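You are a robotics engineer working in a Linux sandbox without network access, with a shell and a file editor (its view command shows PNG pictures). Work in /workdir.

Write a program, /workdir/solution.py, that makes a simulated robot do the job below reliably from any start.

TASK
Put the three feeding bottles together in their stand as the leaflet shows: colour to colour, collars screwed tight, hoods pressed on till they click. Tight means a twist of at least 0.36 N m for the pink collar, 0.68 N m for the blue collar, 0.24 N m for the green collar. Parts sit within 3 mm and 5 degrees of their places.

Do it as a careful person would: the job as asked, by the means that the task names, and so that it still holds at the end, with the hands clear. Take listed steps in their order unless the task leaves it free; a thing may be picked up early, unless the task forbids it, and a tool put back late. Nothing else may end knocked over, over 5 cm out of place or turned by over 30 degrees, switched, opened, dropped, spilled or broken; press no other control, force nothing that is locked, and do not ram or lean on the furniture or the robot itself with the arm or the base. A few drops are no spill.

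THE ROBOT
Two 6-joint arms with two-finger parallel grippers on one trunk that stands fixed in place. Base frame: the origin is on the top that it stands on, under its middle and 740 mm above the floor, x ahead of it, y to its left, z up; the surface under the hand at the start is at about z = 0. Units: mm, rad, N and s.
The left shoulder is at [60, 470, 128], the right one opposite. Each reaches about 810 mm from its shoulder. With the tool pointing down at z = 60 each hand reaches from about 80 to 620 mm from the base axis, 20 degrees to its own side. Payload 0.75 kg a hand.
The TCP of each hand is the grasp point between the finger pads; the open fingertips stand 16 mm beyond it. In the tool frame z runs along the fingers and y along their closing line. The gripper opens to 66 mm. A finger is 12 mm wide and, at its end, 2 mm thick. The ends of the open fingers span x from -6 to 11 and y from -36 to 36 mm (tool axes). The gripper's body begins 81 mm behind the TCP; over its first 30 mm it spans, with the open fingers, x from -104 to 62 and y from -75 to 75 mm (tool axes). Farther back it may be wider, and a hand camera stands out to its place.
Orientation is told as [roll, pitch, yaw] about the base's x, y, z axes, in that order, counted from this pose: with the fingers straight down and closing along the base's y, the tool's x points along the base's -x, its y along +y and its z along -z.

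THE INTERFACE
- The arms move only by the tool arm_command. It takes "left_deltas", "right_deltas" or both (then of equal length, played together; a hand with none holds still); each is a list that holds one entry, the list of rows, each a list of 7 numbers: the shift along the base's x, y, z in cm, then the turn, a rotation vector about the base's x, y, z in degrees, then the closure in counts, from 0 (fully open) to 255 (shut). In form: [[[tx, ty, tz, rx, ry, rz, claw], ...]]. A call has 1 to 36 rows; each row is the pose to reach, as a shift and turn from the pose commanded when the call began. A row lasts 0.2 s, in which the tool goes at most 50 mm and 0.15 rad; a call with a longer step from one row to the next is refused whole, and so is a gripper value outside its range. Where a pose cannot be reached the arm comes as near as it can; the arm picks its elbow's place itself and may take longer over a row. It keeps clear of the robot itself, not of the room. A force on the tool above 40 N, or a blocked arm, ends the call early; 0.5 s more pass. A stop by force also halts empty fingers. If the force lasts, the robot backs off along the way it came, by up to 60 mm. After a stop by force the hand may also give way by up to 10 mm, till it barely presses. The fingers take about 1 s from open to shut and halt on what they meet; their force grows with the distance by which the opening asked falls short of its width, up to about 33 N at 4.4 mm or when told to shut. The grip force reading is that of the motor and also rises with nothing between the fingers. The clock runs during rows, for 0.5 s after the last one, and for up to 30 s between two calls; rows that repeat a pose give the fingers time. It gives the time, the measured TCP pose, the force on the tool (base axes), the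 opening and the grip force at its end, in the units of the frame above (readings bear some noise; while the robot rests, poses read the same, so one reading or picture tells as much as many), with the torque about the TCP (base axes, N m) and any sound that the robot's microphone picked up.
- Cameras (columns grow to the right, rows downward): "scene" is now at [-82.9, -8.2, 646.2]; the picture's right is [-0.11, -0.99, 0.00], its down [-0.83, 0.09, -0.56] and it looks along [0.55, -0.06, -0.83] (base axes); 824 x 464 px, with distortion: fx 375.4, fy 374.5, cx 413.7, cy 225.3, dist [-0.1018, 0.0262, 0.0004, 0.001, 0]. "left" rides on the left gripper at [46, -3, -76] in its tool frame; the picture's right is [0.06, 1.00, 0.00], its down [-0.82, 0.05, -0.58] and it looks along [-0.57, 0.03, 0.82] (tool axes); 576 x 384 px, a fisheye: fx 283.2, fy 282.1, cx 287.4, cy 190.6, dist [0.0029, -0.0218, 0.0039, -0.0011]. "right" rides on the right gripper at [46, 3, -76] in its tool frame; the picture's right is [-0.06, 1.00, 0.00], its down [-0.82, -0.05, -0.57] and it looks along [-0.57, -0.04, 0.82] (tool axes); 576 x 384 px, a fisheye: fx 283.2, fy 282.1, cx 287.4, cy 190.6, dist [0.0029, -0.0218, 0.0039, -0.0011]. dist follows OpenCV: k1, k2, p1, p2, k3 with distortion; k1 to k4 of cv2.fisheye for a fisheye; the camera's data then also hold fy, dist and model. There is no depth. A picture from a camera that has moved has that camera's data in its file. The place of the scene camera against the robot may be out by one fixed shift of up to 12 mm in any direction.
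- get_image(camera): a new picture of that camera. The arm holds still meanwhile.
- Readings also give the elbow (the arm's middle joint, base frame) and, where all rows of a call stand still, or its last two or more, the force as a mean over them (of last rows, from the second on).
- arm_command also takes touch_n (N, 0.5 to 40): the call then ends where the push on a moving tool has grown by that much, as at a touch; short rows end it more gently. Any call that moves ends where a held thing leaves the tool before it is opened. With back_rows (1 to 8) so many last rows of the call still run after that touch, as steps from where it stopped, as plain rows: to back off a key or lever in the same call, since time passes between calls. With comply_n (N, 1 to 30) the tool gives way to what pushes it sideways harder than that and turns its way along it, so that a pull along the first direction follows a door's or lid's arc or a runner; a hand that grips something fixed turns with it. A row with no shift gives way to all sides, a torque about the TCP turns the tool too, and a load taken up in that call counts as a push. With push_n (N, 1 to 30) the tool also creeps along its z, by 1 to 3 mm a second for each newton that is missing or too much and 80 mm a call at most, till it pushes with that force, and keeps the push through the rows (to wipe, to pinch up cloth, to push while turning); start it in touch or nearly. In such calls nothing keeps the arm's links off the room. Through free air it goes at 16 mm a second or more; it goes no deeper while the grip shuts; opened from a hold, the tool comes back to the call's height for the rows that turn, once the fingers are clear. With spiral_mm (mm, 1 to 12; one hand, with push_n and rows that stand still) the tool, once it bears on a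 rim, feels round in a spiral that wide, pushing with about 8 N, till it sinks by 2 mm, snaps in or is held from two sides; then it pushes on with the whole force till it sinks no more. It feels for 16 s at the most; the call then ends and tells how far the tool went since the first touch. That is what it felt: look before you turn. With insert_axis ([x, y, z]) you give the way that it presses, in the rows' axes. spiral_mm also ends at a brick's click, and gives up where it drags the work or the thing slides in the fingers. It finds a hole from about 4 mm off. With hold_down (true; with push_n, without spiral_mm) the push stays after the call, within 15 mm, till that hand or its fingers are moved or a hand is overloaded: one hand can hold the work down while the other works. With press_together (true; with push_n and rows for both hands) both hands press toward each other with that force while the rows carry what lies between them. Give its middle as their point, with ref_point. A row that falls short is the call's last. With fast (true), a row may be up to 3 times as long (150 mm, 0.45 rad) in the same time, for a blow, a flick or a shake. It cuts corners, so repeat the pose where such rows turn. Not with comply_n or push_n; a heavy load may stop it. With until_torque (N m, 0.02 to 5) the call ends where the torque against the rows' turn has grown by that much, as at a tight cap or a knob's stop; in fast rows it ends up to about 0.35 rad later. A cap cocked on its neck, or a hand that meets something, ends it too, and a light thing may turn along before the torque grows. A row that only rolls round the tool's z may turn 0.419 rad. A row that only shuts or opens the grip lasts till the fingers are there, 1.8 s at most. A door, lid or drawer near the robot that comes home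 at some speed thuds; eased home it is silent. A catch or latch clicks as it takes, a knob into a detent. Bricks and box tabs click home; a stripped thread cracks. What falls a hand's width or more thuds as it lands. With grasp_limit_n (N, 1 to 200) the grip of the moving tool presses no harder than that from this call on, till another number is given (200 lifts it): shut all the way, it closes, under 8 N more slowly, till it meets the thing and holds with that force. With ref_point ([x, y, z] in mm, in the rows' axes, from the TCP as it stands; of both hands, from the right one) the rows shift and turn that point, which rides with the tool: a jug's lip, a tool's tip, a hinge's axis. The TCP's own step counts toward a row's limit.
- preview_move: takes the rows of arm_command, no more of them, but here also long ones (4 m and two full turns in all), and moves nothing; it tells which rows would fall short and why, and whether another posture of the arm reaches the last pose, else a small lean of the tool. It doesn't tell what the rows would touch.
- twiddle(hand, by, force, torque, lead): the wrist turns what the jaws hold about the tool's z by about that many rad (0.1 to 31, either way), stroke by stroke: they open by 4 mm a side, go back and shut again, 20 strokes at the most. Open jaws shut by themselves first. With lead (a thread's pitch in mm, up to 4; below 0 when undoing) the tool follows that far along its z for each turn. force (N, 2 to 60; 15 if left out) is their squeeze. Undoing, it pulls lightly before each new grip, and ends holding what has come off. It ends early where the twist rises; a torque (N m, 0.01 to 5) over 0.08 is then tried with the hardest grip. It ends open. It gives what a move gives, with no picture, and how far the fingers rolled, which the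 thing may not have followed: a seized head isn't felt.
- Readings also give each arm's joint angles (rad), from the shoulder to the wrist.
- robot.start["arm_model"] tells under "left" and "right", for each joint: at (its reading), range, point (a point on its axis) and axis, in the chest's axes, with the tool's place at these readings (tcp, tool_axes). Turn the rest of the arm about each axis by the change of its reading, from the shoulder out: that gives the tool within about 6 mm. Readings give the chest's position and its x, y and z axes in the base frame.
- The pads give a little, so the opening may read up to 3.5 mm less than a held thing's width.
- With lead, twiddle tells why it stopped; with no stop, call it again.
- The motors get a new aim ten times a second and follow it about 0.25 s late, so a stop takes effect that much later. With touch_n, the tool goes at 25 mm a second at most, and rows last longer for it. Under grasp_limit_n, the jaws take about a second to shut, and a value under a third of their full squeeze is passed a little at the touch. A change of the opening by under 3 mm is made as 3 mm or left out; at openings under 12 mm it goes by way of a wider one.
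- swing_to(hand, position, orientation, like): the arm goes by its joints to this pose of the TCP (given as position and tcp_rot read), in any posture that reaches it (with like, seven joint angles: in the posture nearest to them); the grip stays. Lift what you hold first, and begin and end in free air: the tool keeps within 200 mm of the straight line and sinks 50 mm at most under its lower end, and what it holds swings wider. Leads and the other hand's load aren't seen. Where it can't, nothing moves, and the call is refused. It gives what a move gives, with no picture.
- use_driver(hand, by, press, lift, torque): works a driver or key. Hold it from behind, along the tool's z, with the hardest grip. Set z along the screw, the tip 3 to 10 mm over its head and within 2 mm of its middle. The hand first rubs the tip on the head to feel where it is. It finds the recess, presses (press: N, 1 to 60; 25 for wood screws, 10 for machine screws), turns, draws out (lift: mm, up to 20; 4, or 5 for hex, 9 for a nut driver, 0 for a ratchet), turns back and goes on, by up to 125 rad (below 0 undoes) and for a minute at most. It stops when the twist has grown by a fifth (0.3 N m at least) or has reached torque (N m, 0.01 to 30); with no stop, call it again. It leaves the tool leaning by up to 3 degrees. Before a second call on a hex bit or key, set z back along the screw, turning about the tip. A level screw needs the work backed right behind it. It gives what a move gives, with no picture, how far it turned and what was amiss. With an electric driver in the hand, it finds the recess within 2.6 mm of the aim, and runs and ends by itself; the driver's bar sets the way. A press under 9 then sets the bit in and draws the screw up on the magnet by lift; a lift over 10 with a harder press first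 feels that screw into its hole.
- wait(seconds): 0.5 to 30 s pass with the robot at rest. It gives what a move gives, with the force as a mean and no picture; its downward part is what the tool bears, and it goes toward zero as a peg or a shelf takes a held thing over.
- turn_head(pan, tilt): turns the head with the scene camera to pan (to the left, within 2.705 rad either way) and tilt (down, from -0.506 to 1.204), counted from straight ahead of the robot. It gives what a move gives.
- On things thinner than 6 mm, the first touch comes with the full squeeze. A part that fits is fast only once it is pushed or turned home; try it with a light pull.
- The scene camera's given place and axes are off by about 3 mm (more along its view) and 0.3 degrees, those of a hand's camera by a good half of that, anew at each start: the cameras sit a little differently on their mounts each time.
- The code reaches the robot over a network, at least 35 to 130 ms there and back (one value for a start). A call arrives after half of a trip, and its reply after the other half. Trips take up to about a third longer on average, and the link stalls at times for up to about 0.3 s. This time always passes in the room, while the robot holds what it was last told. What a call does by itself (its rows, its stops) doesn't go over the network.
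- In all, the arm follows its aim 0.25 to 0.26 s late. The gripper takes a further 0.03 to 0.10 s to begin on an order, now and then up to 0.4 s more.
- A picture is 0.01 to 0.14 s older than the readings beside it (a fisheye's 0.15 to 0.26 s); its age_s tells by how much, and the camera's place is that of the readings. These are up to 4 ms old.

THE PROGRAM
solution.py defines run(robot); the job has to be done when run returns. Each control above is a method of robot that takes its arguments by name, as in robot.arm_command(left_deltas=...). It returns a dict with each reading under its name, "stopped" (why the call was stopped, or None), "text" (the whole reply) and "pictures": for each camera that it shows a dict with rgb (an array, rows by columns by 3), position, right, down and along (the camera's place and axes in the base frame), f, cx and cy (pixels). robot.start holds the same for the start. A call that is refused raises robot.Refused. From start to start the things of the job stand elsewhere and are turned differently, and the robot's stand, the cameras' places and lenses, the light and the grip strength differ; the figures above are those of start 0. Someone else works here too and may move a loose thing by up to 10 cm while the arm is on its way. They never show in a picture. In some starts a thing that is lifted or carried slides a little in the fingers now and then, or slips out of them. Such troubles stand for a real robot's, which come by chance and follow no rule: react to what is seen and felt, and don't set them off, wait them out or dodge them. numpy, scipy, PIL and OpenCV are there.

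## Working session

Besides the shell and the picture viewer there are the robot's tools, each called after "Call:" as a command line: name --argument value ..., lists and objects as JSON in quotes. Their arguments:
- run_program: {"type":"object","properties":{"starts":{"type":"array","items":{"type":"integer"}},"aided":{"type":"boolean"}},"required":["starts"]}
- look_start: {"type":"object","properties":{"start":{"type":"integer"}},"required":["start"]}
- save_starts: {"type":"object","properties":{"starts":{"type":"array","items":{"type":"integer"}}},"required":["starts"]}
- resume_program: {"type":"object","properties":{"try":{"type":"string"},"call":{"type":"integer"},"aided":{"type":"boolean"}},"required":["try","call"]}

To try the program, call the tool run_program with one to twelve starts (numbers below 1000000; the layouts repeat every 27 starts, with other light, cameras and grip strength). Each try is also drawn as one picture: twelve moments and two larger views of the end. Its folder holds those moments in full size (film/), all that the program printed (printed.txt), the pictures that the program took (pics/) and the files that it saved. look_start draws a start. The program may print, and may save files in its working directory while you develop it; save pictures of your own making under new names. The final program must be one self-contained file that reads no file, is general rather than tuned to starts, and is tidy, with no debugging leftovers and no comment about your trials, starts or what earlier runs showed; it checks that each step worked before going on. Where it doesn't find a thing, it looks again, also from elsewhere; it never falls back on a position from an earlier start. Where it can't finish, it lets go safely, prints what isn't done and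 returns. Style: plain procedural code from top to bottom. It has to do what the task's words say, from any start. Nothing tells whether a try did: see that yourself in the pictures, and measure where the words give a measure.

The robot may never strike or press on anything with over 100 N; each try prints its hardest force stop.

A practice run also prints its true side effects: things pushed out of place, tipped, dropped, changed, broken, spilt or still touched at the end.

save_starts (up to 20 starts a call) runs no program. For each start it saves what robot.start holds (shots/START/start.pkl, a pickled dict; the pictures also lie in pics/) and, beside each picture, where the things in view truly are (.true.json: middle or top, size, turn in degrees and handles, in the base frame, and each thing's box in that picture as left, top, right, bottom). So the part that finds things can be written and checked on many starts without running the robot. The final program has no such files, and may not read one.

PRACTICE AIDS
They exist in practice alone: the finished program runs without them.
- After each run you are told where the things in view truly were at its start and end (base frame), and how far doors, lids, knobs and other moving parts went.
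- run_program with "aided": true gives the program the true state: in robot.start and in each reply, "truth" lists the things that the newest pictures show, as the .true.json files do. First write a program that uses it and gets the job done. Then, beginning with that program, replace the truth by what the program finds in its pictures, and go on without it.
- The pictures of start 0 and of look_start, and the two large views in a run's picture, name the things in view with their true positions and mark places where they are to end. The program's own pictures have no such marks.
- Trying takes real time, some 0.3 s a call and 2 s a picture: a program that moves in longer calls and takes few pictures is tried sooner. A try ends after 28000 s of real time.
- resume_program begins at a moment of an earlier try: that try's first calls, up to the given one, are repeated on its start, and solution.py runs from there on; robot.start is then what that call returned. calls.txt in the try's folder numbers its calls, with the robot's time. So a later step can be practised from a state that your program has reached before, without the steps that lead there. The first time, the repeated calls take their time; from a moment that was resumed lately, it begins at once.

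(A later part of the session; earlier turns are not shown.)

```bash
cd /workdir && cat src/p6*.py
```

```text
# ---------------------------------------------------------------- keeping track

SURVEY = [(290, 470, 235, 0, -5), (400, 430, 225, 45, 0), (480, 340, 215, -5, 10), (400, 330, 200, 20, 28),
          (320, 290, 235, -35, -5), (520, 290, 215, -110, 8), (470, 215, 235, -140, -6), (420, 190, 215, -55, 0),
          (370, 220, 200, -80, 30)]     # x, y, z, heading and tilt for the left hand; mirrored for the right
PARKED = (310, 440, 235, -65, 3)
WIDTH = {"ring": 4.5, "bottle": 52, "teat": 23, "collar": 54.3, "hood": 53}     # as read when gripped
SQUEEZE = {"ring": 200, "bottle": 200, "teat": 12, "collar": 200, "hood": 22}
CATCH = {"bottle": 22, "teat": 6, "collar": 10.5, "hood": 6}        # how far over its seat a part can hang up
SEATED = {"bottle": 9, "teat": 3.2, "collar": 6.5, "hood": 3.6}     # how high its rim may seem when it is in
HOOK_LEAN = np.radians(15)      # how far a hood leans as its rim is hooked on the collar
HOOK_PULL = 7.5                 # how far it is then told to go beyond the middle
SWERVE = {"bottle": 0.6, "teat": 1.3, "collar": 0.5, "hood": 0}     # how far out the soft arm strays as it lowers

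# A held part can slide along the pads and swing between them; the soft teat can lean any way.
HELD_SPREAD = {kind: [2.2, 1.2, 2.2, 4, 5, 4] if kind == "teat" else [2.2, 0.7, 2.2, 0.7, 2.5, 0.7] for kind in PARTS}

# How a part can lie askew on its seat: its lean (degrees), and how far it is then off to that side and up.
ASKEW = {"bottle": [(12, 0, 13)], "teat": [(12, 2, 3.5), (35, 5, 0), (60, 9, -3), (85, 12, -5)],
         "collar": [(12, 0, 6.3)], "hood": [(12, 0, 3.6)]}


def mirrored(hand, pose):
    x, y, z, heading, tilt = pose
    side = 1 if hand == "left" else -1
    return np.array([x, side * y, z], float), tool_axes(side * heading, tilt)


def survey(robot):
    """Looks at the table from many sides, to find all things and the errors of arms and cameras."""
    READING.update(robot.start)
    for hand in HANDS:
        (tcp, axes), (place, view_axes) = read_pose(hand), told_pose(robot.start["pictures"][hand])
        MOUNT[hand] = (place - tcp) @ axes, axes.T @ view_axes
    wake(robot)
    READING.update(robot.turn_head(pan=0.0, tilt=0.9))
    views = []
    for step, poses in enumerate(zip((0, 4, 8, 7, 6, 5, 3, 2, 1), range(9))):
        goals = {hand: inverse(ARM[hand], *mirrored(hand, SURVEY[i])) for hand, i in zip(HANDS, poses)}
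        drive(robot, {hand: with_lead(hand, paced(hand, [joints_now(hand), goals[hand]])) for hand in HANDS}, rest=2)
        views += [take_view(robot, camera) for camera in ("scene",) * (step < 2) + HANDS]
    calibrate(views)


def forget(*things):
    THINGS[:] = without(THINGS, things)


def as_held(thing, tcp, axes):
    return thing, (thing["foot"] - tcp) @ axes, thing["axis"] @ axes


def hold(hand, things):
    """Notes how things sit in a hand."""
    HELD[hand] = [as_held(thing, *pose_now(hand)) for thing in things]


def track_held(hand):
    tcp, axes = pose_now(hand)
    for thing, foot, axis in HELD[hand]:
        thing.update(foot=tcp + axes @ foot, axis=axes @ axis)
        if thing["kind"] == "teat":
            thing["squash"] = LEVEL - np.clip(1 - opening_now(hand) / 29, 0, 0.3) * np.outer(axes[:, 1], axes[:, 1])


def best_fit(things, views, spread, axes, guesses):
    """Fits a body from the first guess (a shift and a turn) on, till one fits well; gives the support."""
    start, best = [dict(t) for t in things], (-1, None)
    pivot = np.mean([t["foot"] + t["axis"] * GRIP_HEIGHT[t["kind"]] for t in things], 0)
    for shift, swing in guesses:
        for thing, was in zip(things, start):
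            thing.update(was)
        move_things(things, np.array(shift, float), turn(np.radians(swing)), pivot)
        trial = [dict(view) for view in views]
        adjust([(things, spread, axes)], trial, (5, 3, 2))
        score = support(things, trial)[0]
        if score > best[0] + 0.08:
            best = score, [dict(t) for t in things]
        if score > 0.62:
            break
    for thing, fitted in zip(things, best[1] if best[0] > 0.3 else start):
        thing.update(fitted)
    return best[0]


STAY = [((0, 0, 0), (0, 0, 0))]


def follow_stand(views, scene):
    """Fits the stand, with what is in it, to new pictures, and seeks it if it has been moved."""
    group = without([t for t in THINGS if t["kind"] == "ring" or t["ring"]], carried())
    if len(group) < 3 or support(group, views)[1] < 0.5:
        return
    spread = [2, 2, 0.2, 0.05, 0.05, 1]
    if best_fit(group, views, spread, LEVEL, STAY) > 0.45:
        return
    guesses, pivot = [], np.mean([t["foot"] for t in group], 0)
    for yaw in range(-40, 41, 5):
        moved = [dict(t) for t in group]
        move_things(moved, np.zeros(3), about(2, np.radians(yaw)), pivot)
        before, THINGS[:] = list(THINGS), without(THINGS, group) + moved
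        merit = slide_to_colours(scene, moved, 120)
        THINGS[:] = before
        guesses.append((merit, (np.mean([t["foot"] for t in moved], 0) - pivot, (0, 0, yaw))))
    guesses = STAY + [guess for _, guess in sorted(guesses, key=lambda g: -g[0])[:3]]
    if best_fit(group, views, [6, 6, 0.2, 0.05, 0.05, 4], LEVEL, guesses) < 0.3:
        if len(group) == 3:
            forget(*group)
        raise Setback("the stand isn't where it was")


def fit_on_seat(part, views):
    """Fits a part that may sit in its seat, hang above it or be perched on it askew; gives the support."""
    guesses = STAY + [(CATCH[part["kind"]] * UP, (0, 0, 0))]
    for lean, aside, up in ASKEW[part["kind"]]:
        for angle in np.linspace(0, 2 * np.pi, 6 + lean // 14, endpoint=False):
            side = about(2, angle)[:, 0]
            guesses.append((aside * side + up * UP, lean * np.cross(UP, side)))
    return best_fit([part], views, [2, 2, 2, 3, 3, 0.1], LEVEL, guesses)


def seek(views):
    """Looks for missing things, standing or fallen, on the table and on top of the stacks."""
    for ring in rings():
        for kind in PARTS[len(stack_of(ring["colour"])):][:1]:
            part = dict(seat_of(kind, ring), ring=None, unsure=True)
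            if (kind, part["colour"]) in missing() and not any(is_over(t, ring) for t in loose_parts()):
                if fit_on_seat(part, views) > 0.55 and support([part], views)[1] > 0.2:
                    THINGS.append(part)
    search(views, fallen=True)


def find_again(part, views):
    """Seeks a loose part afresh; gives it as it is found, and takes the finding out of THINGS again."""
    others = without(THINGS, [part])
    forget(part)
    seek(views)
    found = [t for t in without(THINGS, others) if name_of(t) == name_of(part)]
    nearest = sorted(found, key=lambda t: np.linalg.norm(middle_of(t) - middle_of(part)))[:1]
    forget(*nearest)
    THINGS.append(part)
    return nearest[0] if nearest else None


def look(robot, hand):
    """Takes pictures with a hand, the head and the other hand, and follows up whatever has been moved."""
    track_held(hand)
    views = [take_view(robot, camera) for camera in (hand, "scene", OTHER[hand])]
    views[1]["play"] = views[2]["play"] = 2.5
    follow_stand(views, views[1])
    for part in loose_parts():
        score, seen = support([part], views[1:2])
        if seen > 0.25 and score > 0.55:
            part["shown"] = True
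        elif seen > 0.3 and score < 0.22 and part.get("shown") and support([part], views)[0] < 0.4:
            found = find_again(part, views)
            if found and np.linalg.norm(middle_of(found) - middle_of(part)) > 8:
                part.update(found)
    return views


def refit(part, views):
    """Measures a loose part from close by."""
    spread = np.clip(rest_body(part)[1], [0, 0, 1.5, 0, 0, 0], [4, 4, 1.5, 3, 3, 3])
    score = best_fit([part], views, spread, LEVEL, STAY)
    if min(score, support([part], views[:1])[0]) < 0.42 or part.get("unsure"):
        found = find_again(part, views)
        if found:
            part.update(found, unsure=np.linalg.norm(middle_of(found) - views[0]["place"]) > 230)
        elif not (part.get("unsure") and score > 0.6):
            forget(part)
            raise Setback(f"the {name_of(part)} isn't where it was")


def check_hold(hand, view):
    """Measures how the carried part sits in the fingers, where it may have slid; whether the picture shows it."""
    (part, _, axis), axes = HELD[hand][0], pose_now(hand)[1]
    if opening_now(hand) < 0.4 * WIDTH[part["kind"]]:
        raise Setback(f"the {name_of(part)} has slipped out")
    if part["kind"] == "bottle" and np.degrees(np.arctan2(-axis[0], -axis[2])) < BAND_IN_VIEW - 8:
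        return False
    guesses = STAY + [(-drop * UP, swing * axes[:, 1]) for drop, swing in
                      ((6, 0), (0, 12), (0, -12), (12, 0), (6, 14), (6, -14), (0, 26), (0, -26), (20, 0))]
    score = best_fit([part], [view], HELD_SPREAD[part["kind"]], axes, guesses)
    hold(hand, [part])
    return score > 0.3


def check_stack(colour, views):
    """Makes sure that what was last put over a ring is still there."""
    for top in stack_of(colour)[-1:]:
        score, seen = support([top], views)
        if seen > 0.6 and score < 0.2 and fit_on_seat(dict(top), views) < 0.4:
            forget(top)
            raise Setback(f"the {name_of(top)} has gone from its seat")


def seat_seen(part, colour, views, spread, axes):
    """Fits a part together with what it goes onto; gives its seat as these pictures show it."""
    base = without(stack_of(colour), [part]) or [ring_of(colour)]
    kept = [dict(thing) for thing in base]
    adjust([([part], spread, axes), (base, [3, 3, 2, 0.7, 0.7, 0.01], LEVEL)], [dict(v) for v in views], (6, 4, 3, 2))
    seat = dict(seat_of(part["kind"], ring_of(colour)), foot=base[0]["foot"] + base[0]["axis"] * SEAT[part["kind"]])
    for thing, was in zip(base, kept):
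        thing.update(was)
    return seat


def sits_in(part, seat, slack):
    """Whether a part is in its seat, going by the highest point of its rim."""
    off = part["foot"] - seat["foot"]
    rim = off[2] + RADIUS[part["kind"]] * np.radians(lean_of(part["axis"]))
    return off[2] > -7 and rim < SEATED[part["kind"]] + slack and np.linalg.norm(off[:2]) < 5 + slack


def check_seated(part, colour, views):
    """Finds from pictures whether a part that is not held sits in its seat, and notes it if so."""
    seated = sits_in(part, seat_seen(part, colour, views, [2, 2, 2, 3, 3, 0.1], LEVEL), 0.8)
    part.update(seat_of(part["kind"], ring_of(colour)) if seated else {"ring": None})
    return seated


def confirm_seated(part, views):
    """Makes sure that a part which has been let go is still in its seat."""
    if part.get("clicked"):
        return
    if fit_on_seat(part, views) < 0.3:
        forget(part)
        raise Setback(f"the {name_of(part)} isn't on its seat")
    if not check_seated(part, part["ring"], views):
        raise Setback(f"the {name_of(part)} doesn't sit right")


# ---------------------------------------------------------------- moving about

def travel(robot, hand, tcp, axes, first_try=True):
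    """Moves a hand to a pose by a free way, for which the other hand may have to give way."""
    goal, other = inverse(ARM[hand], tcp, axes), OTHER[hand]
    apart = ball_gaps(*arm_balls(hand, goal, 66), *arm_balls(other, joints_now(other), 60))
    corners = route(hand, goal) if apart > 3 else None
    if corners is None and first_try and not CLAW[other]:
        travel(robot, other, *mirrored(other, PARKED), False)
        return travel(robot, hand, tcp, axes, False)
    if corners is None:
        raise Setback(f"no free way for the {hand} arm")
    TRIM[hand], CLAW[hand] = np.zeros(6), CLAW[hand] if HELD[hand] else 0
    if hand in ADRIFT:
        command_anew(robot, hand, joints_now(hand))
    unless_stopped(drive(robot, {hand: with_lead(hand, paced(hand, corners))}, rest=2))
    place, turned = pose_now(hand)
    if hand in ADRIFT or np.linalg.norm(place - tcp) > 8 or np.linalg.norm(turn_vector(turned @ axes.T)) > 0.045:
        command_anew(robot, hand, goal)
    if np.linalg.norm(pose_now(hand)[0] - tcp) > 25:
        raise Setback(f"the {hand} arm is held up")


def park(robot, hand):
    tcp, axes = mirrored(hand, PARKED)
    if np.linalg.norm(pose_now(hand)[0] - tcp) > 20:
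        travel(robot, hand, tcp, axes)


def stand_by(robot, hand, goal, poses):
    """Keeps a hand clear of some poses of the other; it watches what is put on top of a bottle."""
    joints = watching_joints(hand, goal, poses) if goal["ring"] and goal["kind"] != "bottle" else None
    if joints is None:
        park(robot, hand)
    elif np.abs(joints - joints_now(hand)).max() > 0.03:
        travel(robot, hand, *forward(ARM[hand], joints)[:2])


def come_near(robot, hand, tcp, axes):
    """Brings a hand to where its approach to a pose begins, and looks from there."""
    travel(robot, hand, tcp - APPROACH * axes[:, 2], axes)
    return look(robot, hand)


def reach_in(robot, hand, tcp, axes, opening):
    CLAW[hand] = claw_for(opening)
    unless_stopped(glide(robot, hand, tcp, axes, rest=0))
    if np.linalg.norm(settle(robot, hand, GRIP_POINT, tcp + axes @ GRIP_POINT, 1.6, 2)) > 7:
        raise Setback(f"something is in the {hand} hand's way")


def close_on(robot, hand, kind, squeeze):
    set_grip(robot, hand, 255, squeeze)
    if abs(opening_now(hand) - WIDTH[kind]) > (4 if kind == "teat" else 3):
        set_grip(robot, hand, 255, squeeze)
    if abs(opening_now(hand) - WIDTH[kind]) > (7 if kind == "teat" else 3.5):
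        raise Setback(f"the {hand} hand didn't get hold of the {kind}")


def let_go(robot, hand, opening=66):
    """Opens a hand and draws it back along its fingers."""
    track_held(hand)
    for thing, _, _ in HELD[hand]:
        thing.pop("squash", None)
    HELD[hand] = []
    set_grip(robot, hand, claw_for(opening))
    tcp, axes = pose_now(hand)
    glide(robot, hand, tcp - APPROACH * axes[:, 2] + 2 * UP, axes)


def lift(robot, hand, height):
    tcp, axes = pose_now(hand)
    unless_stopped(glide(robot, hand, tcp + height * UP, axes))
    track_held(hand)


# ---------------------------------------------------------------- handling things

def pick_up(robot, hand, part, axes):
    """Takes a loose part, from where the approach begins, and lifts it."""
    reach_in(robot, hand, grip_tcp(part, axes), axes, OPENING[part["kind"]])
    part["from"] = {key: part[key] for key in ("kind", "colour", "foot", "axis", "ring")}
    close_on(robot, hand, part["kind"], SQUEEZE[part["kind"]])
    tcp, axes = pose_now(hand)
    part["foot"] = part["foot"] + axes[:, 1] * ((tcp - grip_tcp(part, axes)) @ axes[:, 1])
    hold(hand, [part])
    lift(robot, hand, LIFT[part["kind"]])
    check_hold(hand, take_view(robot, hand))


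def sight(robot, hand, goal):
    """Measures the carried part against its goal; gives the goal as it now is."""
    views = look(robot, hand)
    part, seen = HELD[hand][0][0], check_hold(hand, views[0])
    if not goal["ring"]:
< truncated lines 331-364 >
...ess_stopped(glide(robot, hand, goal["foot"] + height * UP - axes @ foot, axes, step=12, rest=0))
    return axes


def lower(robot, hand, goal, height):
    """Lowers the carried part straight down to a height over its goal; gives the height that it comes to."""
    track_held(hand)
    part, (tcp, axes) = HELD[hand][0][0], pose_now(hand)
    drop = part["foot"][2] - goal["foot"][2] - height
    change = inverse(ARM[hand], tcp - drop * UP, axes) - inverse(ARM[hand], tcp, axes)
    unless_stopped(nudge(robot, hand, change, int(abs(drop) / 4) + 1))
    track_held(hand)
    return part["foot"][2] - goal["foot"][2]


def wiggle(robot, hand, seat, axes, radius):
    """Circles with a part that hangs on a rim, pressing lightly; gives the height that it comes to."""
    part, foot, _ = HELD[hand][0]
    angles = np.arange(1, 12) * np.pi / 4
    circle = np.column_stack([np.cos(angles), np.sin(angles), 0 * angles]) * np.r_[0.6, [1] * 8, 0.6, 0][:, None]
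    centre = np.append(seat["foot"][:2], max(part["foot"][2] - 3, seat["foot"][2]))
    path = inverse(ARM[hand], centre + radius * circle - axes @ foot, axes)
    unless_stopped(drive(robot, {hand: with_lead(hand, path, -2.5 * UP)}))
    track_held(hand)
    return part["foot"][2] - seat["foot"][2]


def insert(robot, hand, seat):
    """One try at sliding the carried part straight down into its seat."""
    catch = CATCH[seat["kind"]]
    axes = line_up(robot, hand, seat, catch + 5)
    inward = SWERVE[seat["kind"]] * unit((ARM[hand]["shoulder"] - seat["foot"]) * [1, 1, 0])
    if settle(robot, hand, HELD[hand][0][1], seat["foot"] + inward + (catch + 5) * UP, 0.8, 3)[2] < -6:
        raise Setback(f"something lies on the {seat['kind']}'s seat")
    if catch > 8:
        height = lower(robot, hand, seat, catch - 8)
        for radius in (2, 3.5):
            if height > catch - 3.2:
                height = wiggle(robot, hand, seat, axes, radius)
        if height > catch - 3.2 or height < 1.5:
            return
    lower(robot, hand, seat, -2)


def hook_on(robot, hand, seat, attempt):
    """One try at putting the carried hood, which fits too closely to go on straight, over its collar.

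    The hood's rim is lowered aslant beside the collar and drawn against it, which centres it; then it is righted.
    """
    (_, foot, axis), axes = HELD[hand][0], pose_now(hand)[1]
    straight = turn(np.cross(axes @ axis, UP)) @ axes
    ahead = unit((seat["foot"] - ARM[hand]["shoulder"]) * [1, 1, 0])
    hooked = seat["foot"] + (0.45 * CATCH["hood"] + 25 * np.sin(HOOK_LEAN)) * UP
    rolls = HOOK_LEAN * (ahead + np.linspace(-1.5, 1.5, 13)[:, None] * UP)
    swings = np.array([[turn(way * roll) for roll in rolls] for way in (1, -1)])
    joints = inverse(ARM[hand], hooked - swings @ straight @ foot, swings @ straight)
    effort = np.abs(joints - inverse(ARM[hand], seat["foot"] - straight @ foot, straight)) @ [1, 6, 0.3, 0, 0, 0]
    swings = swings[[0, 1], effort.argmin(1)]
    merit = rate_grips(hand, hooked - swings @ straight @ foot, swings @ straight, WIDTH["hood"], 0,
                       without(THINGS, carried()), stack_of(seat["ring"]), -2)
    if not merit.any():
        return insert(robot, hand, seat)
    swing = swings[merit.argmin() if merit.all() and attempt % 2 else merit.argmax()]
    side, aslant = unit(swing[:, 2] * [1, 1, 0]), swing @ straight
    beside = hooked + 4.5 * side
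    unless_stopped(glide(robot, hand, beside + 8 * UP - aslant @ foot, aslant, step=12, rest=0))
    if settle(robot, hand, foot, beside + 8 * UP, 1.2, 2)[2] < -6:
        raise Setback("something lies on the hood's seat")
    settle(robot, hand, foot, beside, 2, 3, 1.2)
    ease(robot, hand, foot, point_now(hand, foot) - (4.5 + HOOK_PULL) * side, pose_now(hand)[1])
    ease(robot, hand, foot, seat["foot"] - (HOOK_PULL - 1) * side + UP, straight)
    ease(robot, hand, foot, seat["foot"] - 2 * UP, straight)


def put_in(robot, hand, seat):
    """Puts the carried part into its seat, and lets go once the pictures show that it is in."""
    part, colour = HELD[hand][0][0], seat["ring"]
    seat = hover_over(robot, hand, seat)
    SOUNDS.clear()
    for attempt in range(7):
        if part["kind"] == "hood":
            hook_on(robot, hand, seat, attempt)
        else:
            insert(robot, hand, seat)
        seat = sight(robot, hand, seat)
        part["clicked"] = part["kind"] == "hood" and heard_click()
        if part["clicked"] or sits_in(part, seat, (0.12 if part["kind"] == "teat" else 0.35) * attempt):
            break
        if attempt % 3 == 2 or not is_lined_up(part, seat):
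            lift(robot, hand, LIFT[part["kind"]] - 10)
            seat = hover_over(robot, hand, seat)
    else:
        raise Setback(f"the {name_of(part)} doesn't go into its seat")
    let_go(robot, hand, OPENING[part["kind"]])
    part.update(seat_of(part["kind"], ring_of(colour)), shown=False, awkward=False)
    confirm_seated(part, look(robot, hand))


def put_down(robot, hand, place):
    """Sets the carried part down on the table."""
    part = HELD[hand][0][0]
    hover_over(robot, hand, place)
    if not is_vacant(place):
        raise Setback("something lies where the part was to go")
    line_up(robot, hand, place, 3)
    lower(robot, hand, place, -2)
    let_go(robot, hand, OPENING[part["kind"]])
    part.update(settled(place), shown=False, awkward=False)
    refit(part, look(robot, hand))


def transfer(robot, part, goal):
    """Brings a loose part to a place on the table or into its seat."""
    _, hand, axes = best_link(part, goal, THINGS)
    tcp, axis = grip_tcp(part, axes), part["axis"]
    placing = placing_pose(hand, goal, *as_held(part, tcp, axes))
    stand_by(robot, OTHER[hand], goal, [(tcp, axes)] + ([placing] if placing else []))
    MISFIRES.append((hand, tcp, axes))
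    views = come_near(robot, hand, tcp, axes)
    MISFIRES.pop()
    refit(part, views)
    if goal["ring"] and is_over(part, goal) and check_seated(part, goal["ring"], views):
        return
    axes = turn(np.cross(axis, part["axis"])) @ axes
    moved = np.linalg.norm(grip_tcp(part, axes) - tcp) > 8 or axis @ part["axis"] < 0.95
    if moved or not rate_at(hand, part, grip_tcp(part, axes)[None], axes[None], THINGS, -1).any():
        raise Setback(f"the {name_of(part)} needs another grip")
    MISFIRES.append((hand, grip_tcp(part, axes), axes))
    pick_up(robot, hand, part, axes)
    (put_in if goal["ring"] else put_down)(robot, hand, goal)
    MISFIRES.pop()


def set_stand_down(robot, hand, tcp, axes):
    stand = rings()
    unless_stopped(glide(robot, hand, tcp - 2 * UP, axes, step=12))
    let_go(robot, hand, OPENING["ring"])
    for ring in stand:
        ring.update(foot=np.append(ring["foot"][:2], PLATE_TOP), axis=UP, carried=True)
    views = look(robot, hand)
    adjust([rest_body(ring) for ring in stand], views, (3, 2))


def carry_stand(robot, goal):
    """Takes the empty stand by the wall of its middle ring and sets it down elsewhere."""
    merit, hand, start, end = stand_link(goal)
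    if not merit:
        raise Setback("no grip on the stand")
    stand = rings()
    before = stand[1]["foot"]
    park(robot, OTHER[hand])
    come_near(robot, hand, *start)
    shift = stand[1]["foot"] - before
    if np.linalg.norm(shift) > 6:
        raise Setback("the stand has been moved")
    reach_in(robot, hand, start[0] + shift, start[1], OPENING["ring"])
    close_on(robot, hand, "ring", SQUEEZE["ring"])
    hold(hand, stand)
    stand[0]["from"] = start
    unless_stopped(glide(robot, hand, start[0] + LIFT["ring"] * UP, start[1], rest=0))
    travel(robot, hand, end[0] + LIFT["ring"] * UP, end[1])
    look(robot, hand)
    if any(off_stand(hull_points(part), goal).min() < 52 for part in loose_parts()):
        raise Setback("something lies where the stand was to go")
    set_stand_down(robot, hand, *end)


# ---------------------------------------------------------------- screwing and pressing

TIGHT = {"pink": 0.36, "blue": 0.68, "green": 0.24}     # N m
FINGER_END = np.array([6.0, 0.0, 16.0])     # in tool axes
SCREW_PUSH = 20     # N; without it the thread jams before the collar is down


def heading_now(hand, near):
    across = pose_now(hand)[1][:, 1]
    return near + (np.degrees(np.arctan2(-across[0], across[1])) - near + 180) % 360 - 180


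def twist_on(hand, ring):
    """The torque about a bottle's axis with which a hand is pushed anticlockwise."""
    lever = (pose_now(hand)[0] - ring["foot"]) / 1000
    return READING[hand + "_ft_torque"][2] + np.cross(lever, READING[hand + "_force"])[2]


def around_collar(plan, collar, headings, pushes):
    """Commands that take the turning hand through some headings about a collar, pressing down on it."""
    axes = tool_axes(np.array(headings, float), plan["tilt"])
    joints = inverse(ARM[plan["turner"]], grip_tcp(collar, axes), axes)
    return {plan["turner"]: with_lead(plan["turner"], joints, -np.outer(pushes + np.zeros(len(joints)), UP))}


def screw_stroke(robot, plan, collar):
    """Turns the gripped collar clockwise through one stroke, or till it is tight; gives the heading reached."""
    hand, need = plan["turner"], TIGHT[collar["colour"]]
    heading, last = plan["first"], plan["first"] - plan["stroke"]
    unless_stopped(drive(robot, around_collar(plan, collar, [heading] * 2, np.array([0.5, 1]) * SCREW_PUSH), rest=0))
    while heading > last - 8 * bool(collar["wary"]) + 0.1:
        if collar["wary"]:
            heading -= 2.5
            if drive(robot, around_collar(plan, collar, [heading], SCREW_PUSH)):
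                return heading_now(hand, heading)
        else:
            pace = 7.5 if collar["turned"] + plan["stroke"] < 0.85 * THREAD_TURN else 4.5
            headings = np.linspace(heading, last, int((heading - last) / pace) + 2)[1:]
            reason = drive(robot, around_collar(plan, collar, headings, SCREW_PUSH), rest=0, until_torque=0.2)
            heading = heading_now(hand, last) if reason else last
            if reason == OUT_OF_REACH:
                break
            if reason:
                collar["wary"] = 6
                continue
        own = twist_on(hand, collar)
        twist = (own - twist_on(OTHER[hand], collar)) / 2
        if twist >= need + 0.15 and own >= need + 0.18:
            collar["tight"] = True
            break
        collar["wary"] = 4 if twist > 0.25 else max(collar["wary"] - 1, 0)
    return heading


def screw_collar(robot, ring, plan):
    """Holds a bottle with one hand and screws its collar tight with the other."""
    turner, holder = plan["turner"], OTHER[plan["turner"]]
    collar, before = stack_of(ring["colour"])[2], ring["foot"]
    hold_offset = plan["hold_height"] * UP - plan["hold_axes"] @ GRIP_POINT
    axes = tool_axes(plan["first"], plan["tilt"])
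    park(robot, turner)
    come_near(robot, holder, ring["foot"] + hold_offset, plan["hold_axes"])
    if np.linalg.norm(ring["foot"] - before) > 6:
        raise Setback("the stand has been moved")
    reach_in(robot, holder, ring["foot"] + hold_offset, plan["hold_axes"], 66)
    close_on(robot, holder, "bottle", 200)
    come_near(robot, turner, grip_tcp(collar, axes), axes)
    reach_in(robot, turner, grip_tcp(collar, axes), axes, 66)
    collar.setdefault("turned", 0)
    collar["wary"] = 0
    for _ in range(int(2 * THREAD_TURN / plan["stroke"]) + 2):
        close_on(robot, turner, "collar", 200)
        heading = screw_stroke(robot, plan, collar)
        collar["turned"] += plan["first"] - heading_now(turner, heading)
        sunk = THREAD_DEPTH * np.clip(collar["turned"] / THREAD_TURN, 0, 1)
        collar["foot"] = np.append(collar["foot"][:2], ring["foot"][2] + SEAT["collar"] - sunk)
        heading -= 2 * bool(collar["wary"])
        back = np.linspace(heading, plan["first"], int(abs(plan["first"] - heading) / 7.5) + 2)[1:]
        headings = [heading] * 5 + ([] if collar.get("tight") else list(back))
        pushes, claws = np.zeros(len(headings)), np.zeros(len(headings))
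        pushes[0], claws[:2] = SCREW_PUSH / 2, 255
        unless_stopped(drive(robot, around_collar(plan, collar, headings, pushes), rest=0, claws=claws))
        if collar.get("tight"):
            break
        if turner in ADRIFT:
            command_anew(robot, turner, inverse(ARM[turner], grip_tcp(collar, axes), axes))
    else:
        raise Setback(f"the {name_of(collar)} doesn't get tight")
    let_go(robot, turner)
    let_go(robot, holder)
    park(robot, turner)
    look(robot, holder)


def heard_click():
    return any(word in sound for sound in SOUNDS for word in ("snap", "click"))


def pressing_pose(top, colour):
    """Hand, TCP and tool axes for pressing on a point with shut fingers: steep, and in the arm's own plane."""
    tilts, offs = combinations(np.arange(0, 66, 5), [0, -10, 10, -20, 20])
    choices = []
    for hand in HANDS:
        axes = tool_axes(bearing(hand, top) + offs, tilts)
        tcp = top - axes @ FINGER_END
        merit = rate_grips(hand, tcp, axes, 0, 35, THINGS, stack_of(colour)) * np.exp(-(tilts + 2 * np.abs(offs)) / 80)
        merit *= 1.3 if np.linalg.norm(pose_now(hand)[0] - top) < 130 else 1
        choices.append((merit.max(), hand, tcp[merit.argmax()], axes[merit.argmax()]))
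    merit, *pose = max(choices, key=lambda c: c[0])
    if not merit:
        raise Setback(f"no room to press the {colour} hood")
    return pose


def press_hood(robot, hood):
    """Presses with shut fingers on a hood that has been laid on, harder and harder, till it clicks."""
    before = hood["foot"]
    hand, tcp, axes = pressing_pose(before + HEIGHT["hood"] * UP, hood["ring"])
    stand_by(robot, OTHER[hand], hood, [(tcp, axes)])
    travel(robot, hand, tcp + 35 * UP, axes)
    set_grip(robot, hand, 255)
    views = look(robot, hand)
    if np.linalg.norm(hood["foot"] - before) > 6:
        raise Setback("the stand has been moved")
    confirm_seated(hood, views)
    top = hood["foot"] + HEIGHT["hood"] * UP
    unless_stopped(glide(robot, hand, top + 7 * UP - axes @ FINGER_END, axes, rest=0))
    settle(robot, hand, FINGER_END, top + 7 * UP, 1.8, 2)
    hood["presses"] = hood.get("presses", 0) + 1
    SOUNDS.clear()
    aim = top
    for push in (4, 12, 18, 23, 28, 33, 36 + 6 * hood["presses"]):
        joints = inverse(ARM[hand], aim - axes @ FINGER_END, axes)[None]
        stopped = drive(robot, {hand: with_lead(hand, joints, -push * UP)})
        drift = (point_now(hand, FINGER_END) - top) * [1, 1, 0]
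        if stopped or heard_click() or np.linalg.norm(drift) > 11:
            break
        aim = aim - 0.8 * drift * (np.linalg.norm(drift) > 2.5)
    if not stopped:
        drive(robot, {hand: with_lead(hand, joints.repeat(2, 0), np.outer([-push / 2, -3], UP))}, rest=0)
    glide(robot, hand, top + 35 * UP - axes @ FINGER_END, axes)
    CLAW[hand], hood["clicked"] = 0, heard_click()
    confirm_seated(hood, look(robot, hand))
    if not hood["clicked"]:
        raise Setback(f"the {name_of(hood)} hasn't clicked")
```

```bash
cd /workdir && cat src/p7*.py; cat replay.py; cat lib.py; cat ed.py; cat build.sh
```

```text
# ---------------------------------------------------------------- the job

TIME_ALLOWED = 1800     # s
NOT_FOUND = []          # what was still missing after the last look around


def look_around(robot):
    """Looks for what is missing, with the head and then from place after place with the hands."""
    for hand in HANDS:
        park(robot, hand)
    views = [take_view(robot, camera) for camera in ("scene",) + HANDS]
    seek(views)
    for i, hand in product((4, 7, 2, 5, 1, 0, 3, 6), HANDS):
        pose = mirrored(hand, SURVEY[i])
        if missing() and travel_gaps(hand, inverse(ARM[hand], *pose)) > 15:
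            travel(robot, hand, *pose)
            views = views[:1] + views[-2:] + [take_view(robot, hand)]
            seek(views[::-1])
    NOT_FOUND[:] = missing()


def put_back(robot, hand):
    """Sets down what a hand holds, where it came from or at another free place; or notes that it has slipped out."""
    held = [thing for thing, _, _ in HELD[hand]]
    part, kind = held[0], held[0]["kind"]
    set_grip(robot, hand, 255, SQUEEZE[kind])
    if opening_now(hand) < 0.4 * WIDTH[kind]:
        HELD[hand] = []
        part.pop("squash", None)
        forget(*held)
        READING.update(robot.wait(seconds=2))
        return
    if travel_gaps(hand, joints_now(hand)) < 5:
        lift(robot, hand, LIFT[kind] - 10)
    if kind == "ring":
        travel(robot, hand, part["from"][0] + LIFT[kind] * UP, part["from"][1])
        return set_stand_down(robot, hand, *part["from"])
    track_held(hand)
    check_hold(hand, take_view(robot, hand))
    lying = postures(kind, True)[2::3]
    for axes in ([UP], [unit(UP + 0.16 * axis) for axis in lying], lying):
        for place in [part["from"]] + free_places(part, rings(), axes, [hand]):
            if is_vacant(place) and placing_pose(hand, place, *HELD[hand][0]):
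                return put_down(robot, hand, place)


def recover(robot, hand):
    """Frees a hand after a setback; what can't be put back is let down as far as there is room."""
    for _ in range(3):
        if HELD[hand]:
            attempt(robot, put_back, hand)
    if HELD[hand]:
        tcp, axes = pose_now(hand)
        path = line_to(hand, tcp * [1, 1, 0], axes, 2)
        free = np.cumprod(travel_gaps(hand, path) > 0).sum()
        drive(robot, {hand: with_lead(hand, paced(hand, path[:max(free, 2)], 8))})
        forget(*[thing for thing, _, _ in HELD[hand]])
    if CLAW[hand] > 0 or travel_gaps(hand, joints_now(hand)) < 5:
        let_go(robot, hand, min(opening_now(hand) + 20, 66))


def attempt(robot, step, *arguments):
    """Carries out a step; whether it went without a setback."""
    try:
        step(robot, *arguments)
        return True
    except Exception as setback:
        print("Setback:", setback)
        return False


def persist(robot, step, *arguments):
    """Carries out a step once all things have been looked for, and tries again after setbacks."""
    for _ in range(7):
        if READING["clock"] > TIME_ALLOWED:
            return
        searched = missing() == NOT_FOUND or attempt(robot, look_around)
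        if searched and (len(rings()) < 3 or attempt(robot, step, *arguments)):
            return
        for hand in sorted(HANDS, key=lambda h: -pose_now(h)[0][2]):
            attempt(robot, recover, hand)


def grips_on(part, things):
    return sum(np.count_nonzero(grip_table(hand, part, things)) for hand in HANDS)


def allow_for(part):
    """Notes whether a part can be had only by an awkward grip; failing that too, the hand may brush the cloth."""
    fixed = without(THINGS, loose_parts())
    part["awkward"] = not grips_on(dict(part, awkward=False), fixed)
    if not grips_on(part, fixed) and "brushed" not in ROOM and cylinder_distances(middle_of(part), obstacles([])) < 90:
        ROOM.update(brushed=True, cloth=[[*row[:6], 0.75 * row[6], row[7]] for row in ROOM["cloth"]])
        allow_for(part)


def move_aside(robot, part, stand):
    """Moves a part, or else a neighbour that hems it in, to a place where it can wait; whether it could."""
    allow_for(part)
    if not grips_on(part, without(THINGS, loose_parts())):
        return False
    nearest = sorted(without(loose_parts(), [part]), key=lambda t: np.linalg.norm(middle_of(t) - middle_of(part)))[:3]
    hemming = [(t,) for t in nearest if grips_on(part, without(THINGS, [t])) > 1.5 * grips_on(part, THINGS)]
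    nearer = [(part, False, False)] * (not part.get("moves"))
    for thing, *manner in [(part,)] + hemming + nearer + [(part, True)] + [(t,) for t in nearest[:2]]:
        place = waiting_place(thing, stand, *manner) if thing.get("moves", 0) < 3 else None
        if place:
            thing["moves"] = thing.get("moves", 0) + 1
            transfer(robot, thing, place)
            return True
    return False


def set_up_stand(robot):
    """Puts the empty stand where both hands can work on all three bottles, and clears its surroundings."""
    if any(thing["ring"] for thing in THINGS):
        return
    fit = fit_for_work(rings(), 0.6 if rings()[0].get("carried") else 1)
    goal = None if fit else best_stand_place(1) or best_stand_place(0.6)
    share_teats(goal or rings())
    if goal:
        for part in loose_parts():
            if in_the_way(part, goal):
                move_aside(robot, part, goal)
        if any(off_stand(hull_points(part), goal).min() < 55 for part in loose_parts()):
            raise Setback("the stand's new place isn't clear")
        carry_stand(robot, goal)
        if not fit_for_work(rings(), 0.6):
            raise Setback("the stand doesn't stand well")
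    for part in loose_parts():
        if in_the_way(part, rings()):
            move_aside(robot, part, rings())


def seat_part(robot, kind, colour):
    """Puts the part of a kind into its seat over the ring of a colour, if it is that part's turn there."""
    stack = stack_of(colour)
    if len(stack) != PARTS.index(kind) or (kind == "hood" and not stack[2].get("tight")):
        return
    for _ in range(4):
        if kind == "teat":
            share_teats(rings())
        seat = seat_of(kind, ring_of(colour))
        part = next((t for t in loose_parts() if t["kind"] == kind and is_for(t, colour)), None)
        if not part:
            return
        merit = best_link(part, seat, THINGS)[0]
        if merit > 1.6 or (merit > 0 and (part.get("moves", 0) > 1 or not waiting_place(part, rings()))):
            return transfer(robot, part, seat)
        if not move_aside(robot, part, rings()):
            return


def tighten(robot, colour):
    """Screws a collar tight, after moving aside any part that would be in the hands' way."""
    stack, ring = stack_of(colour), ring_of(colour)
    if len(stack) != 3 or stack[2].get("tight"):
        return
    plan, unhindered = screw_plan(ring, THINGS), screw_plan(ring, without(THINGS, loose_parts()))
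    if unhindered and (not plan or plan["hold_merit"] < 0.5 * unhindered["hold_merit"]):
        wrist = ring["foot"] - 120 * unhindered["hold_axes"][:, 2]
        if move_aside(robot, min(loose_parts(), key=lambda t: np.linalg.norm(middle_of(t) - wrist)), rings()):
            plan = screw_plan(ring, THINGS)
    if not plan:
        raise Setback(f"no room to screw the {colour} collar")
    screw_collar(robot, ring, plan)


def click_hood(robot, colour):
    stack = stack_of(colour)
    if len(stack) == 4 and not stack[3].get("clicked") and stack[3].get("presses", 0) < 3:
        press_hood(robot, stack[3])


def inspect(robot):
    """Looks whether all that has been put together is still in its place."""
    for hand in HANDS:
        park(robot, hand)
    views = look(robot, "left")
    for colour in COLOURS:
        check_stack(colour, views)


def left_to_do():
    undone = []
    for colour in COLOURS:
        stack = stack_of(colour)
        undone += [f"the {kind} of the {colour} bottle isn't in place" for kind in PARTS[len(stack):]]
        undone += [f"the {name_of(t)} isn't {state}" for t in stack
                   for kind, state in (("collar", "tight"), ("hood", "clicked")) if t["kind"] == kind and not t.get(state)]
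    return undone


def assemble(robot):
    """Goes through the leaflet's steps, and once more for whatever is then still undone."""
    persist(robot, set_up_stand)
    for _ in range(2):
        for kind, _, colour in product(PARTS[:3], range(2), COLOURS):
            persist(robot, seat_part, kind, colour)
        for colour in COLOURS:
            persist(robot, tighten, colour)
        for _, colour in product(range(2), COLOURS):
            persist(robot, seat_part, "hood", colour)
            persist(robot, click_hood, colour)
        persist(robot, inspect)
        if not left_to_do():
            break
        if missing():
            NOT_FOUND.clear()
    for hand in HANDS * 2:
        attempt(robot, park, hand)


def run(robot):
    if attempt(robot, survey):
        assemble(robot)
    for undone in left_to_do():
        print("Not done:", undone)
"""Development only: replays a logged try and saves the state at every look as a case."""
import sys,os,pickle,copy,glob,io,contextlib,numpy as np,cv2
from dev import load
from lib import fresh
import tracer
import functools
@functools.lru_cache(None)
def pic_files(d):
    fs=sorted((f for f in glob.glob(d+'/pics/*.png') if '/000_' not in f),key=lambda f:int(os.path.basename(f).split('_')[0]))
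    ns=[(i,e[1]['camera']) for i,e in enumerate(load(d)) if e[0]=='get_image']
    assert all(c in os.path.basename(f) for (i,c),f in zip(ns,fs))
    return {i:f for (i,c),f in zip(ns,fs)}
def with_rgb(d,r,n):
    for c,p in r.get('pictures',{}).items():
        if 'rgb' not in p: p['rgb']=cv2.imread(pic_files(d)[n])[:,:,::-1]
    return r
class Done(BaseException): pass
class Replay:
    class Refused(Exception): pass
    def __init__(s,d): s.d=d; s.L=load(d); s.start=s.L[0][2]; s.n=0
    def __getattr__(s,name):
        def f(**k):
            s.n+=1
            if s.n>=len(s.L): raise Done
            n,a,r,_=s.L[s.n]; assert n==name,(s.n,n,name)
            if 'refused' in r: raise s.Refused(r['refused'])
            return with_rgb(s.d,copy.deepcopy(r),s.n)
        return f
def dump(d):
    G={}; exec(compile(open(d+'/solution.py').read().split('\nimport sys\n')[0],'sol','exec'),G); r=Replay(d); cases=[]; take=G['take_view']
    def tv(robot,camera):
        if r.n>30 and r.L[r.n][0]!='get_image':
            G['READING'].pop('pictures',None); f=sys._getframe(1); names=[]
            while f and len(names)<6: names.append(f.f_code.co_name); f=f.f_back
            cases.append(dict(n=r.n+1,hand=camera,by=[x for x in names if x[0]!='<'],state=pickle.dumps({k:G[k] for k in tracer.STATE})))
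        return take(robot,camera)
    G['take_view']=tv
    try:
        with contextlib.redirect_stdout(io.StringIO()): G['run'](r)
    except (Done,r.Refused): pass
    except AssertionError as e: print('diverged',e)
    pickle.dump(cases,open(d+'/cases.pkl','wb')); print(d,len(cases),r.n,len(r.L),flush=True)
LOGS={}; M=[]
def cases(d): return pickle.load(open(d+'/cases.pkl','rb'))
def set_state(m,state):
    G=m.__dict__
    for k,v in state.items():
        if k=='ERRORS': m.ERRORS[:]=0; m.correct_cameras(v,[])
        elif isinstance(v,list): G[k][:]=v
        elif isinstance(v,dict): G[k].update(v)
        else: G[k]=v
def open_case(m,d,c):
    """sets the state, gives the views and the truth"""
    if d not in LOGS: LOGS.clear(); LOGS[d]=load(d)
    L=LOGS[d]; set_state(m,pickle.loads(c['state'])); V=[]; T=[]; n=c['n']
    while n<len(L) and L[n][0]=='get_image':
        r=with_rgb(d,copy.deepcopy(L[n][2]),n)
        class One:
            def get_image(s,camera): return r
        v=m.take_view(One(),L[n][1]['camera']); v['i']=n; V.append(v); T+=[t for t in r.get('truth') or [] if 'size' in t]; n+=1
    return V,T
def case_at(m,d,n): 
    c=[c for c in cases(d) if c['n']<=n][-1]; return open_case(m,d,c)
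def true_of(m,t,T):
    c=[u for u in T if u['name']==m.name_of(t).replace('bottle','feeding bottle')]
    return min(c,key=lambda u:np.linalg.norm(m.middle_of(t)-u['centre'])) if c else None
if __name__=='__main__':
    for d in sys.argv[1:]: dump(d)
import glob,sys,time,json,pickle,os
sys.path.insert(0,'/workdir')
def fresh(upto='9'):
    G={}
    for f in sorted(glob.glob('/workdir/src/p[0-9]*.py')):
        if os.path.basename(f)[1]<=upto: exec(compile(open(f).read(),f,'exec'),G)
    class M: pass
    m=M(); m.__dict__=G; return m
import numpy as np,cv2
from dev import load
from show import sheet,label
def start_truth(s):
    seen={}
    for c in ['scene','left','right']:
        for t in json.load(open(f'/workdir/shots/{s%27}/pics/000_{c}.true.json'))['things']: seen.setdefault((t['name'],tuple(t.get('centre',[0]))),t)
    return list(seen.values())
class One:
    def __init__(s,r): s.r=r
    def get_image(s,camera): return s.r
def log_views(m,L,lo=0,hi=10**9):
    V=[]; st=L[0][2]; m.READING.update(st)
    if not m.MOUNT:
      for h in m.HANDS:
        p,R=m.read_pose(h); cp,cR=m.told_pose(st['pictures'][h]); m.MOUNT[h]=((cp-p)@R,R.T@cR)
    for i,(n,k,r,t) in enumerate(L):
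        if 'left_position' in r: m.READING.update(r)
        if n=='get_image' and lo<=i<=hi: v=m.take_view(One(r),k['camera']); v['i']=i; v['truth']=r.get('truth'); v['tag']=t; V.append(v)
    return V
def draw(m,v,things=None,scale=1):
    im=cv2.resize(v['rgb'],None,fx=scale,fy=scale,interpolation=cv2.INTER_CUBIC)
    for th in (things if things is not None else m.THINGS):
        l=m.seen_outline(v,th)
        for x,c in zip(l['pixels'],l['coloured']): cv2.circle(im,tuple(np.round(((x+.5)*scale-.5)*16).astype(int)),8,(255,255,0) if c else (255,0,0),-1,cv2.LINE_AA,4)
    return im
def truth_points(T):
    out=[]
    for t in T:
        if 'size' not in t: continue
        n=t['name']; c=np.array(t['centre'],float)
        if n=='bottle stand':
            d=np.array([np.cos(np.radians(t['yaw'])),np.sin(np.radians(t['yaw'])),0])
            out+=[(col+' ring',c+85*k*d+[0,0,5],0) for k,col in((-1,'pink'),(0,'blue'),(1,'green'))]
        elif n.split()[-1] in('teat','collar','hood','bottle'): out.append((n.replace('feeding ',''),c,t['tilt']))
    return out
def compare(m,T,things=None):
    rows=[]
    for n,c,tilt in truth_points(T):
        cand=[t for t in (things or m.THINGS) if m.name_of(t)==n]
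        if not cand: rows.append((n,None,None)); continue
        t=min(cand,key=lambda t:np.linalg.norm(m.middle_of(t)-c)); rows.append((n,m.middle_of(t)-c,m.lean_of(t['axis'])-tilt))
    return rows
def restore(s,upto='9',hi=41):
    m=fresh(upto); E,T,R,G,M=pickle.load(open(f'/tmp/cal{s}.pkl','rb')); m.correct_cameras(E,[]); m.THINGS[:]=T; m.ROOM.update(R); m.GAINS.update(G); m.MOUNT.update(M); return m
def crop(m,v,th,size=200,reach=2):
    c=m.project(v,m.middle_of(th)); r=v['focal'][0]*(22+m.HEIGHT[th['kind']]*0.5)/np.linalg.norm(m.middle_of(th)-v['place'])*1.25; k=size/2/r
    A=np.array([[k,0,size/2-k*c[0]],[0,k,size/2-k*c[1]]]); im=cv2.warpAffine(v['rgb'],A,(size,size),flags=cv2.INTER_CUBIC)
    l=m.seen_outline(v,th)
    if len(l['pixels']):
        off,cl=m.find_edges(v,th,l,reach); ok=(cl>0)&(np.abs(off)<0.7+0.7*l['scale'])
        for x,o,q in zip(l['pixels'],ok,cl): cv2.circle(im,tuple(np.round((A@[*x,1])*16).astype(int)),14,(255,255,0) if o else (255,0,0) if q>0 else (0,255,255),-1,cv2.LINE_AA,4)
    return label(im,'%s%d %.2f'%(v['camera'][0],v['i'],m.support([th],[v])[0]))
def aligned(R,T):
    P=np.array([c for (n,c,_),r in zip(truth_points(T),R) if r[1] is not None]); E=np.array([r[1] for r in R if r[1] is not None]); ok=np.linalg.norm(E-np.median(E,0),axis=1)<10
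    w=np.sum(((P-P[ok].mean(0))[:,0]*(E-E[ok].mean(0))[:,1]-(P-P[ok].mean(0))[:,1]*(E-E[ok].mean(0))[:,0])[ok])/np.sum((P-P[ok].mean(0))[ok,:2]**2)
    f=lambda c:E[ok].mean(0)*[1,1,0]+np.cross([0,0,w],c-P[ok].mean(0))
    return f,np.degrees(w)
def true_things(m,T):
    out=[]
    for t in T:
        if 'size' not in t: continue
        n=t['name'].replace('feeding ',''); c=np.array(t['centre'],float)
        if n=='bottle stand':
            d=np.array([np.cos(np.radians(t['yaw'])),np.sin(np.radians(t['yaw'])),0])
            out+=[dict(kind='ring',colour=col,foot=np.append((c+85*k*d)[:2],c[2]-6),axis=np.array([0,0,1.]),ring=None) for k,col in((-1,'pink'),(0,'blue'),(1,'green'))]
        elif n.split()[-1] in('teat','collar','hood','bottle'):
            col,kind=n.split(); a=np.radians(t['tilt'])
            if t['tilt']>60: y=np.radians(t['yaw']); h=np.array([np.cos(y),np.sin(y),0])
            else:
                mt=[u for u in T if u['name']=='bottle mat'][0]; A=m.about(2,np.radians(mt['yaw']-90)); l=(c-mt['centre'])@A; k=int(np.argmax(np.abs(l[:2])-[150,350])); h=A[:,k]*np.sign(l[k])
            ax=h*np.sin(a)+[0,0,np.cos(a)]
            out.append(dict(kind=kind,colour=col,foot=c-ax*m.HEIGHT[kind]/2,axis=ax,ring=None))
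    return out
def true_room(m,T):
    g=lambda n:[t for t in T if n in t['name']]; R={}
    mt=g('bottle mat')[0]; R['mat']=(np.array(mt['centre'][:2]+[0.]),m.about(2,np.radians(mt['yaw']-90)),np.array([150.,350,8]))
    lf=g('leaflet')[0]; c=np.array(lf['centre'][:2]+[0.]); A=m.about(2,np.radians(lf['yaw']-90))
    R['leaflet']=(c+A@[18.5,0,133],A@m.about(1,np.radians(-30)),np.array([4,212,155])); R['easel']=(c+A@[-40,0,110],A,np.array([56,212,110]))
    R['cloth']=[[*s['centre'][:2],h/2,0,0,1,r,h/2] for s in g('shirt') for r,h in ((105,30),(85,75),(62,112))]
    return R
def from_ck(d,n):
    """state at the last checkpoint up to call n"""
    m=fresh(); f=max(f for f in glob.glob(d+'/ck*.pkl') if int(f[-8:-4])<=n)
    for k,v in pickle.load(open(f,'rb')).items():
        if k=='ERRORS': m.correct_cameras(v,[])
        elif isinstance(v,list): getattr(m,k)[:]=v
        elif isinstance(v,(dict,set)): getattr(m,k).update(v)
        else: setattr(m,k,v)
    print('ck',f[-8:-4]); return m
np.set_printoptions(precision=1,suppress=True,linewidth=200)
def sub(path, old, new, count=1):
    s=open(path).read()
    assert s.count(old)>=1, (path, old[:60])
    assert count!=1 or s.count(old)==1, (path, 'many', old[:60])
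    open(path,'w').write(s.replace(old,new))
def between(path, a, b, new):
    s=open(path).read(); i=s.index(a); j=s.index(b,i) if b else len(s)
    open(path,'w').write(s[:i]+new+s[j:])
P1,P2,P3,P4,P5,P6,P7=['/workdir/src/'+n for n in 'p1_geom.py p2_motion.py p3_see.py p4_find.py p5_plan.py p6_skills.py p7_job.py'.split()]
#!/bin/sh
# sh build.sh [dev]
cd /workdir; cat src/p[1-7]*.py > solution.py
[ "$1" = dev ] && printf '\n\nimport sys\nsys.path.insert(0, "/workdir")\nimport tracer\ntracer.install(globals())\n' >> solution.py
python3 -m py_compile solution.py && wc -l solution.py
```

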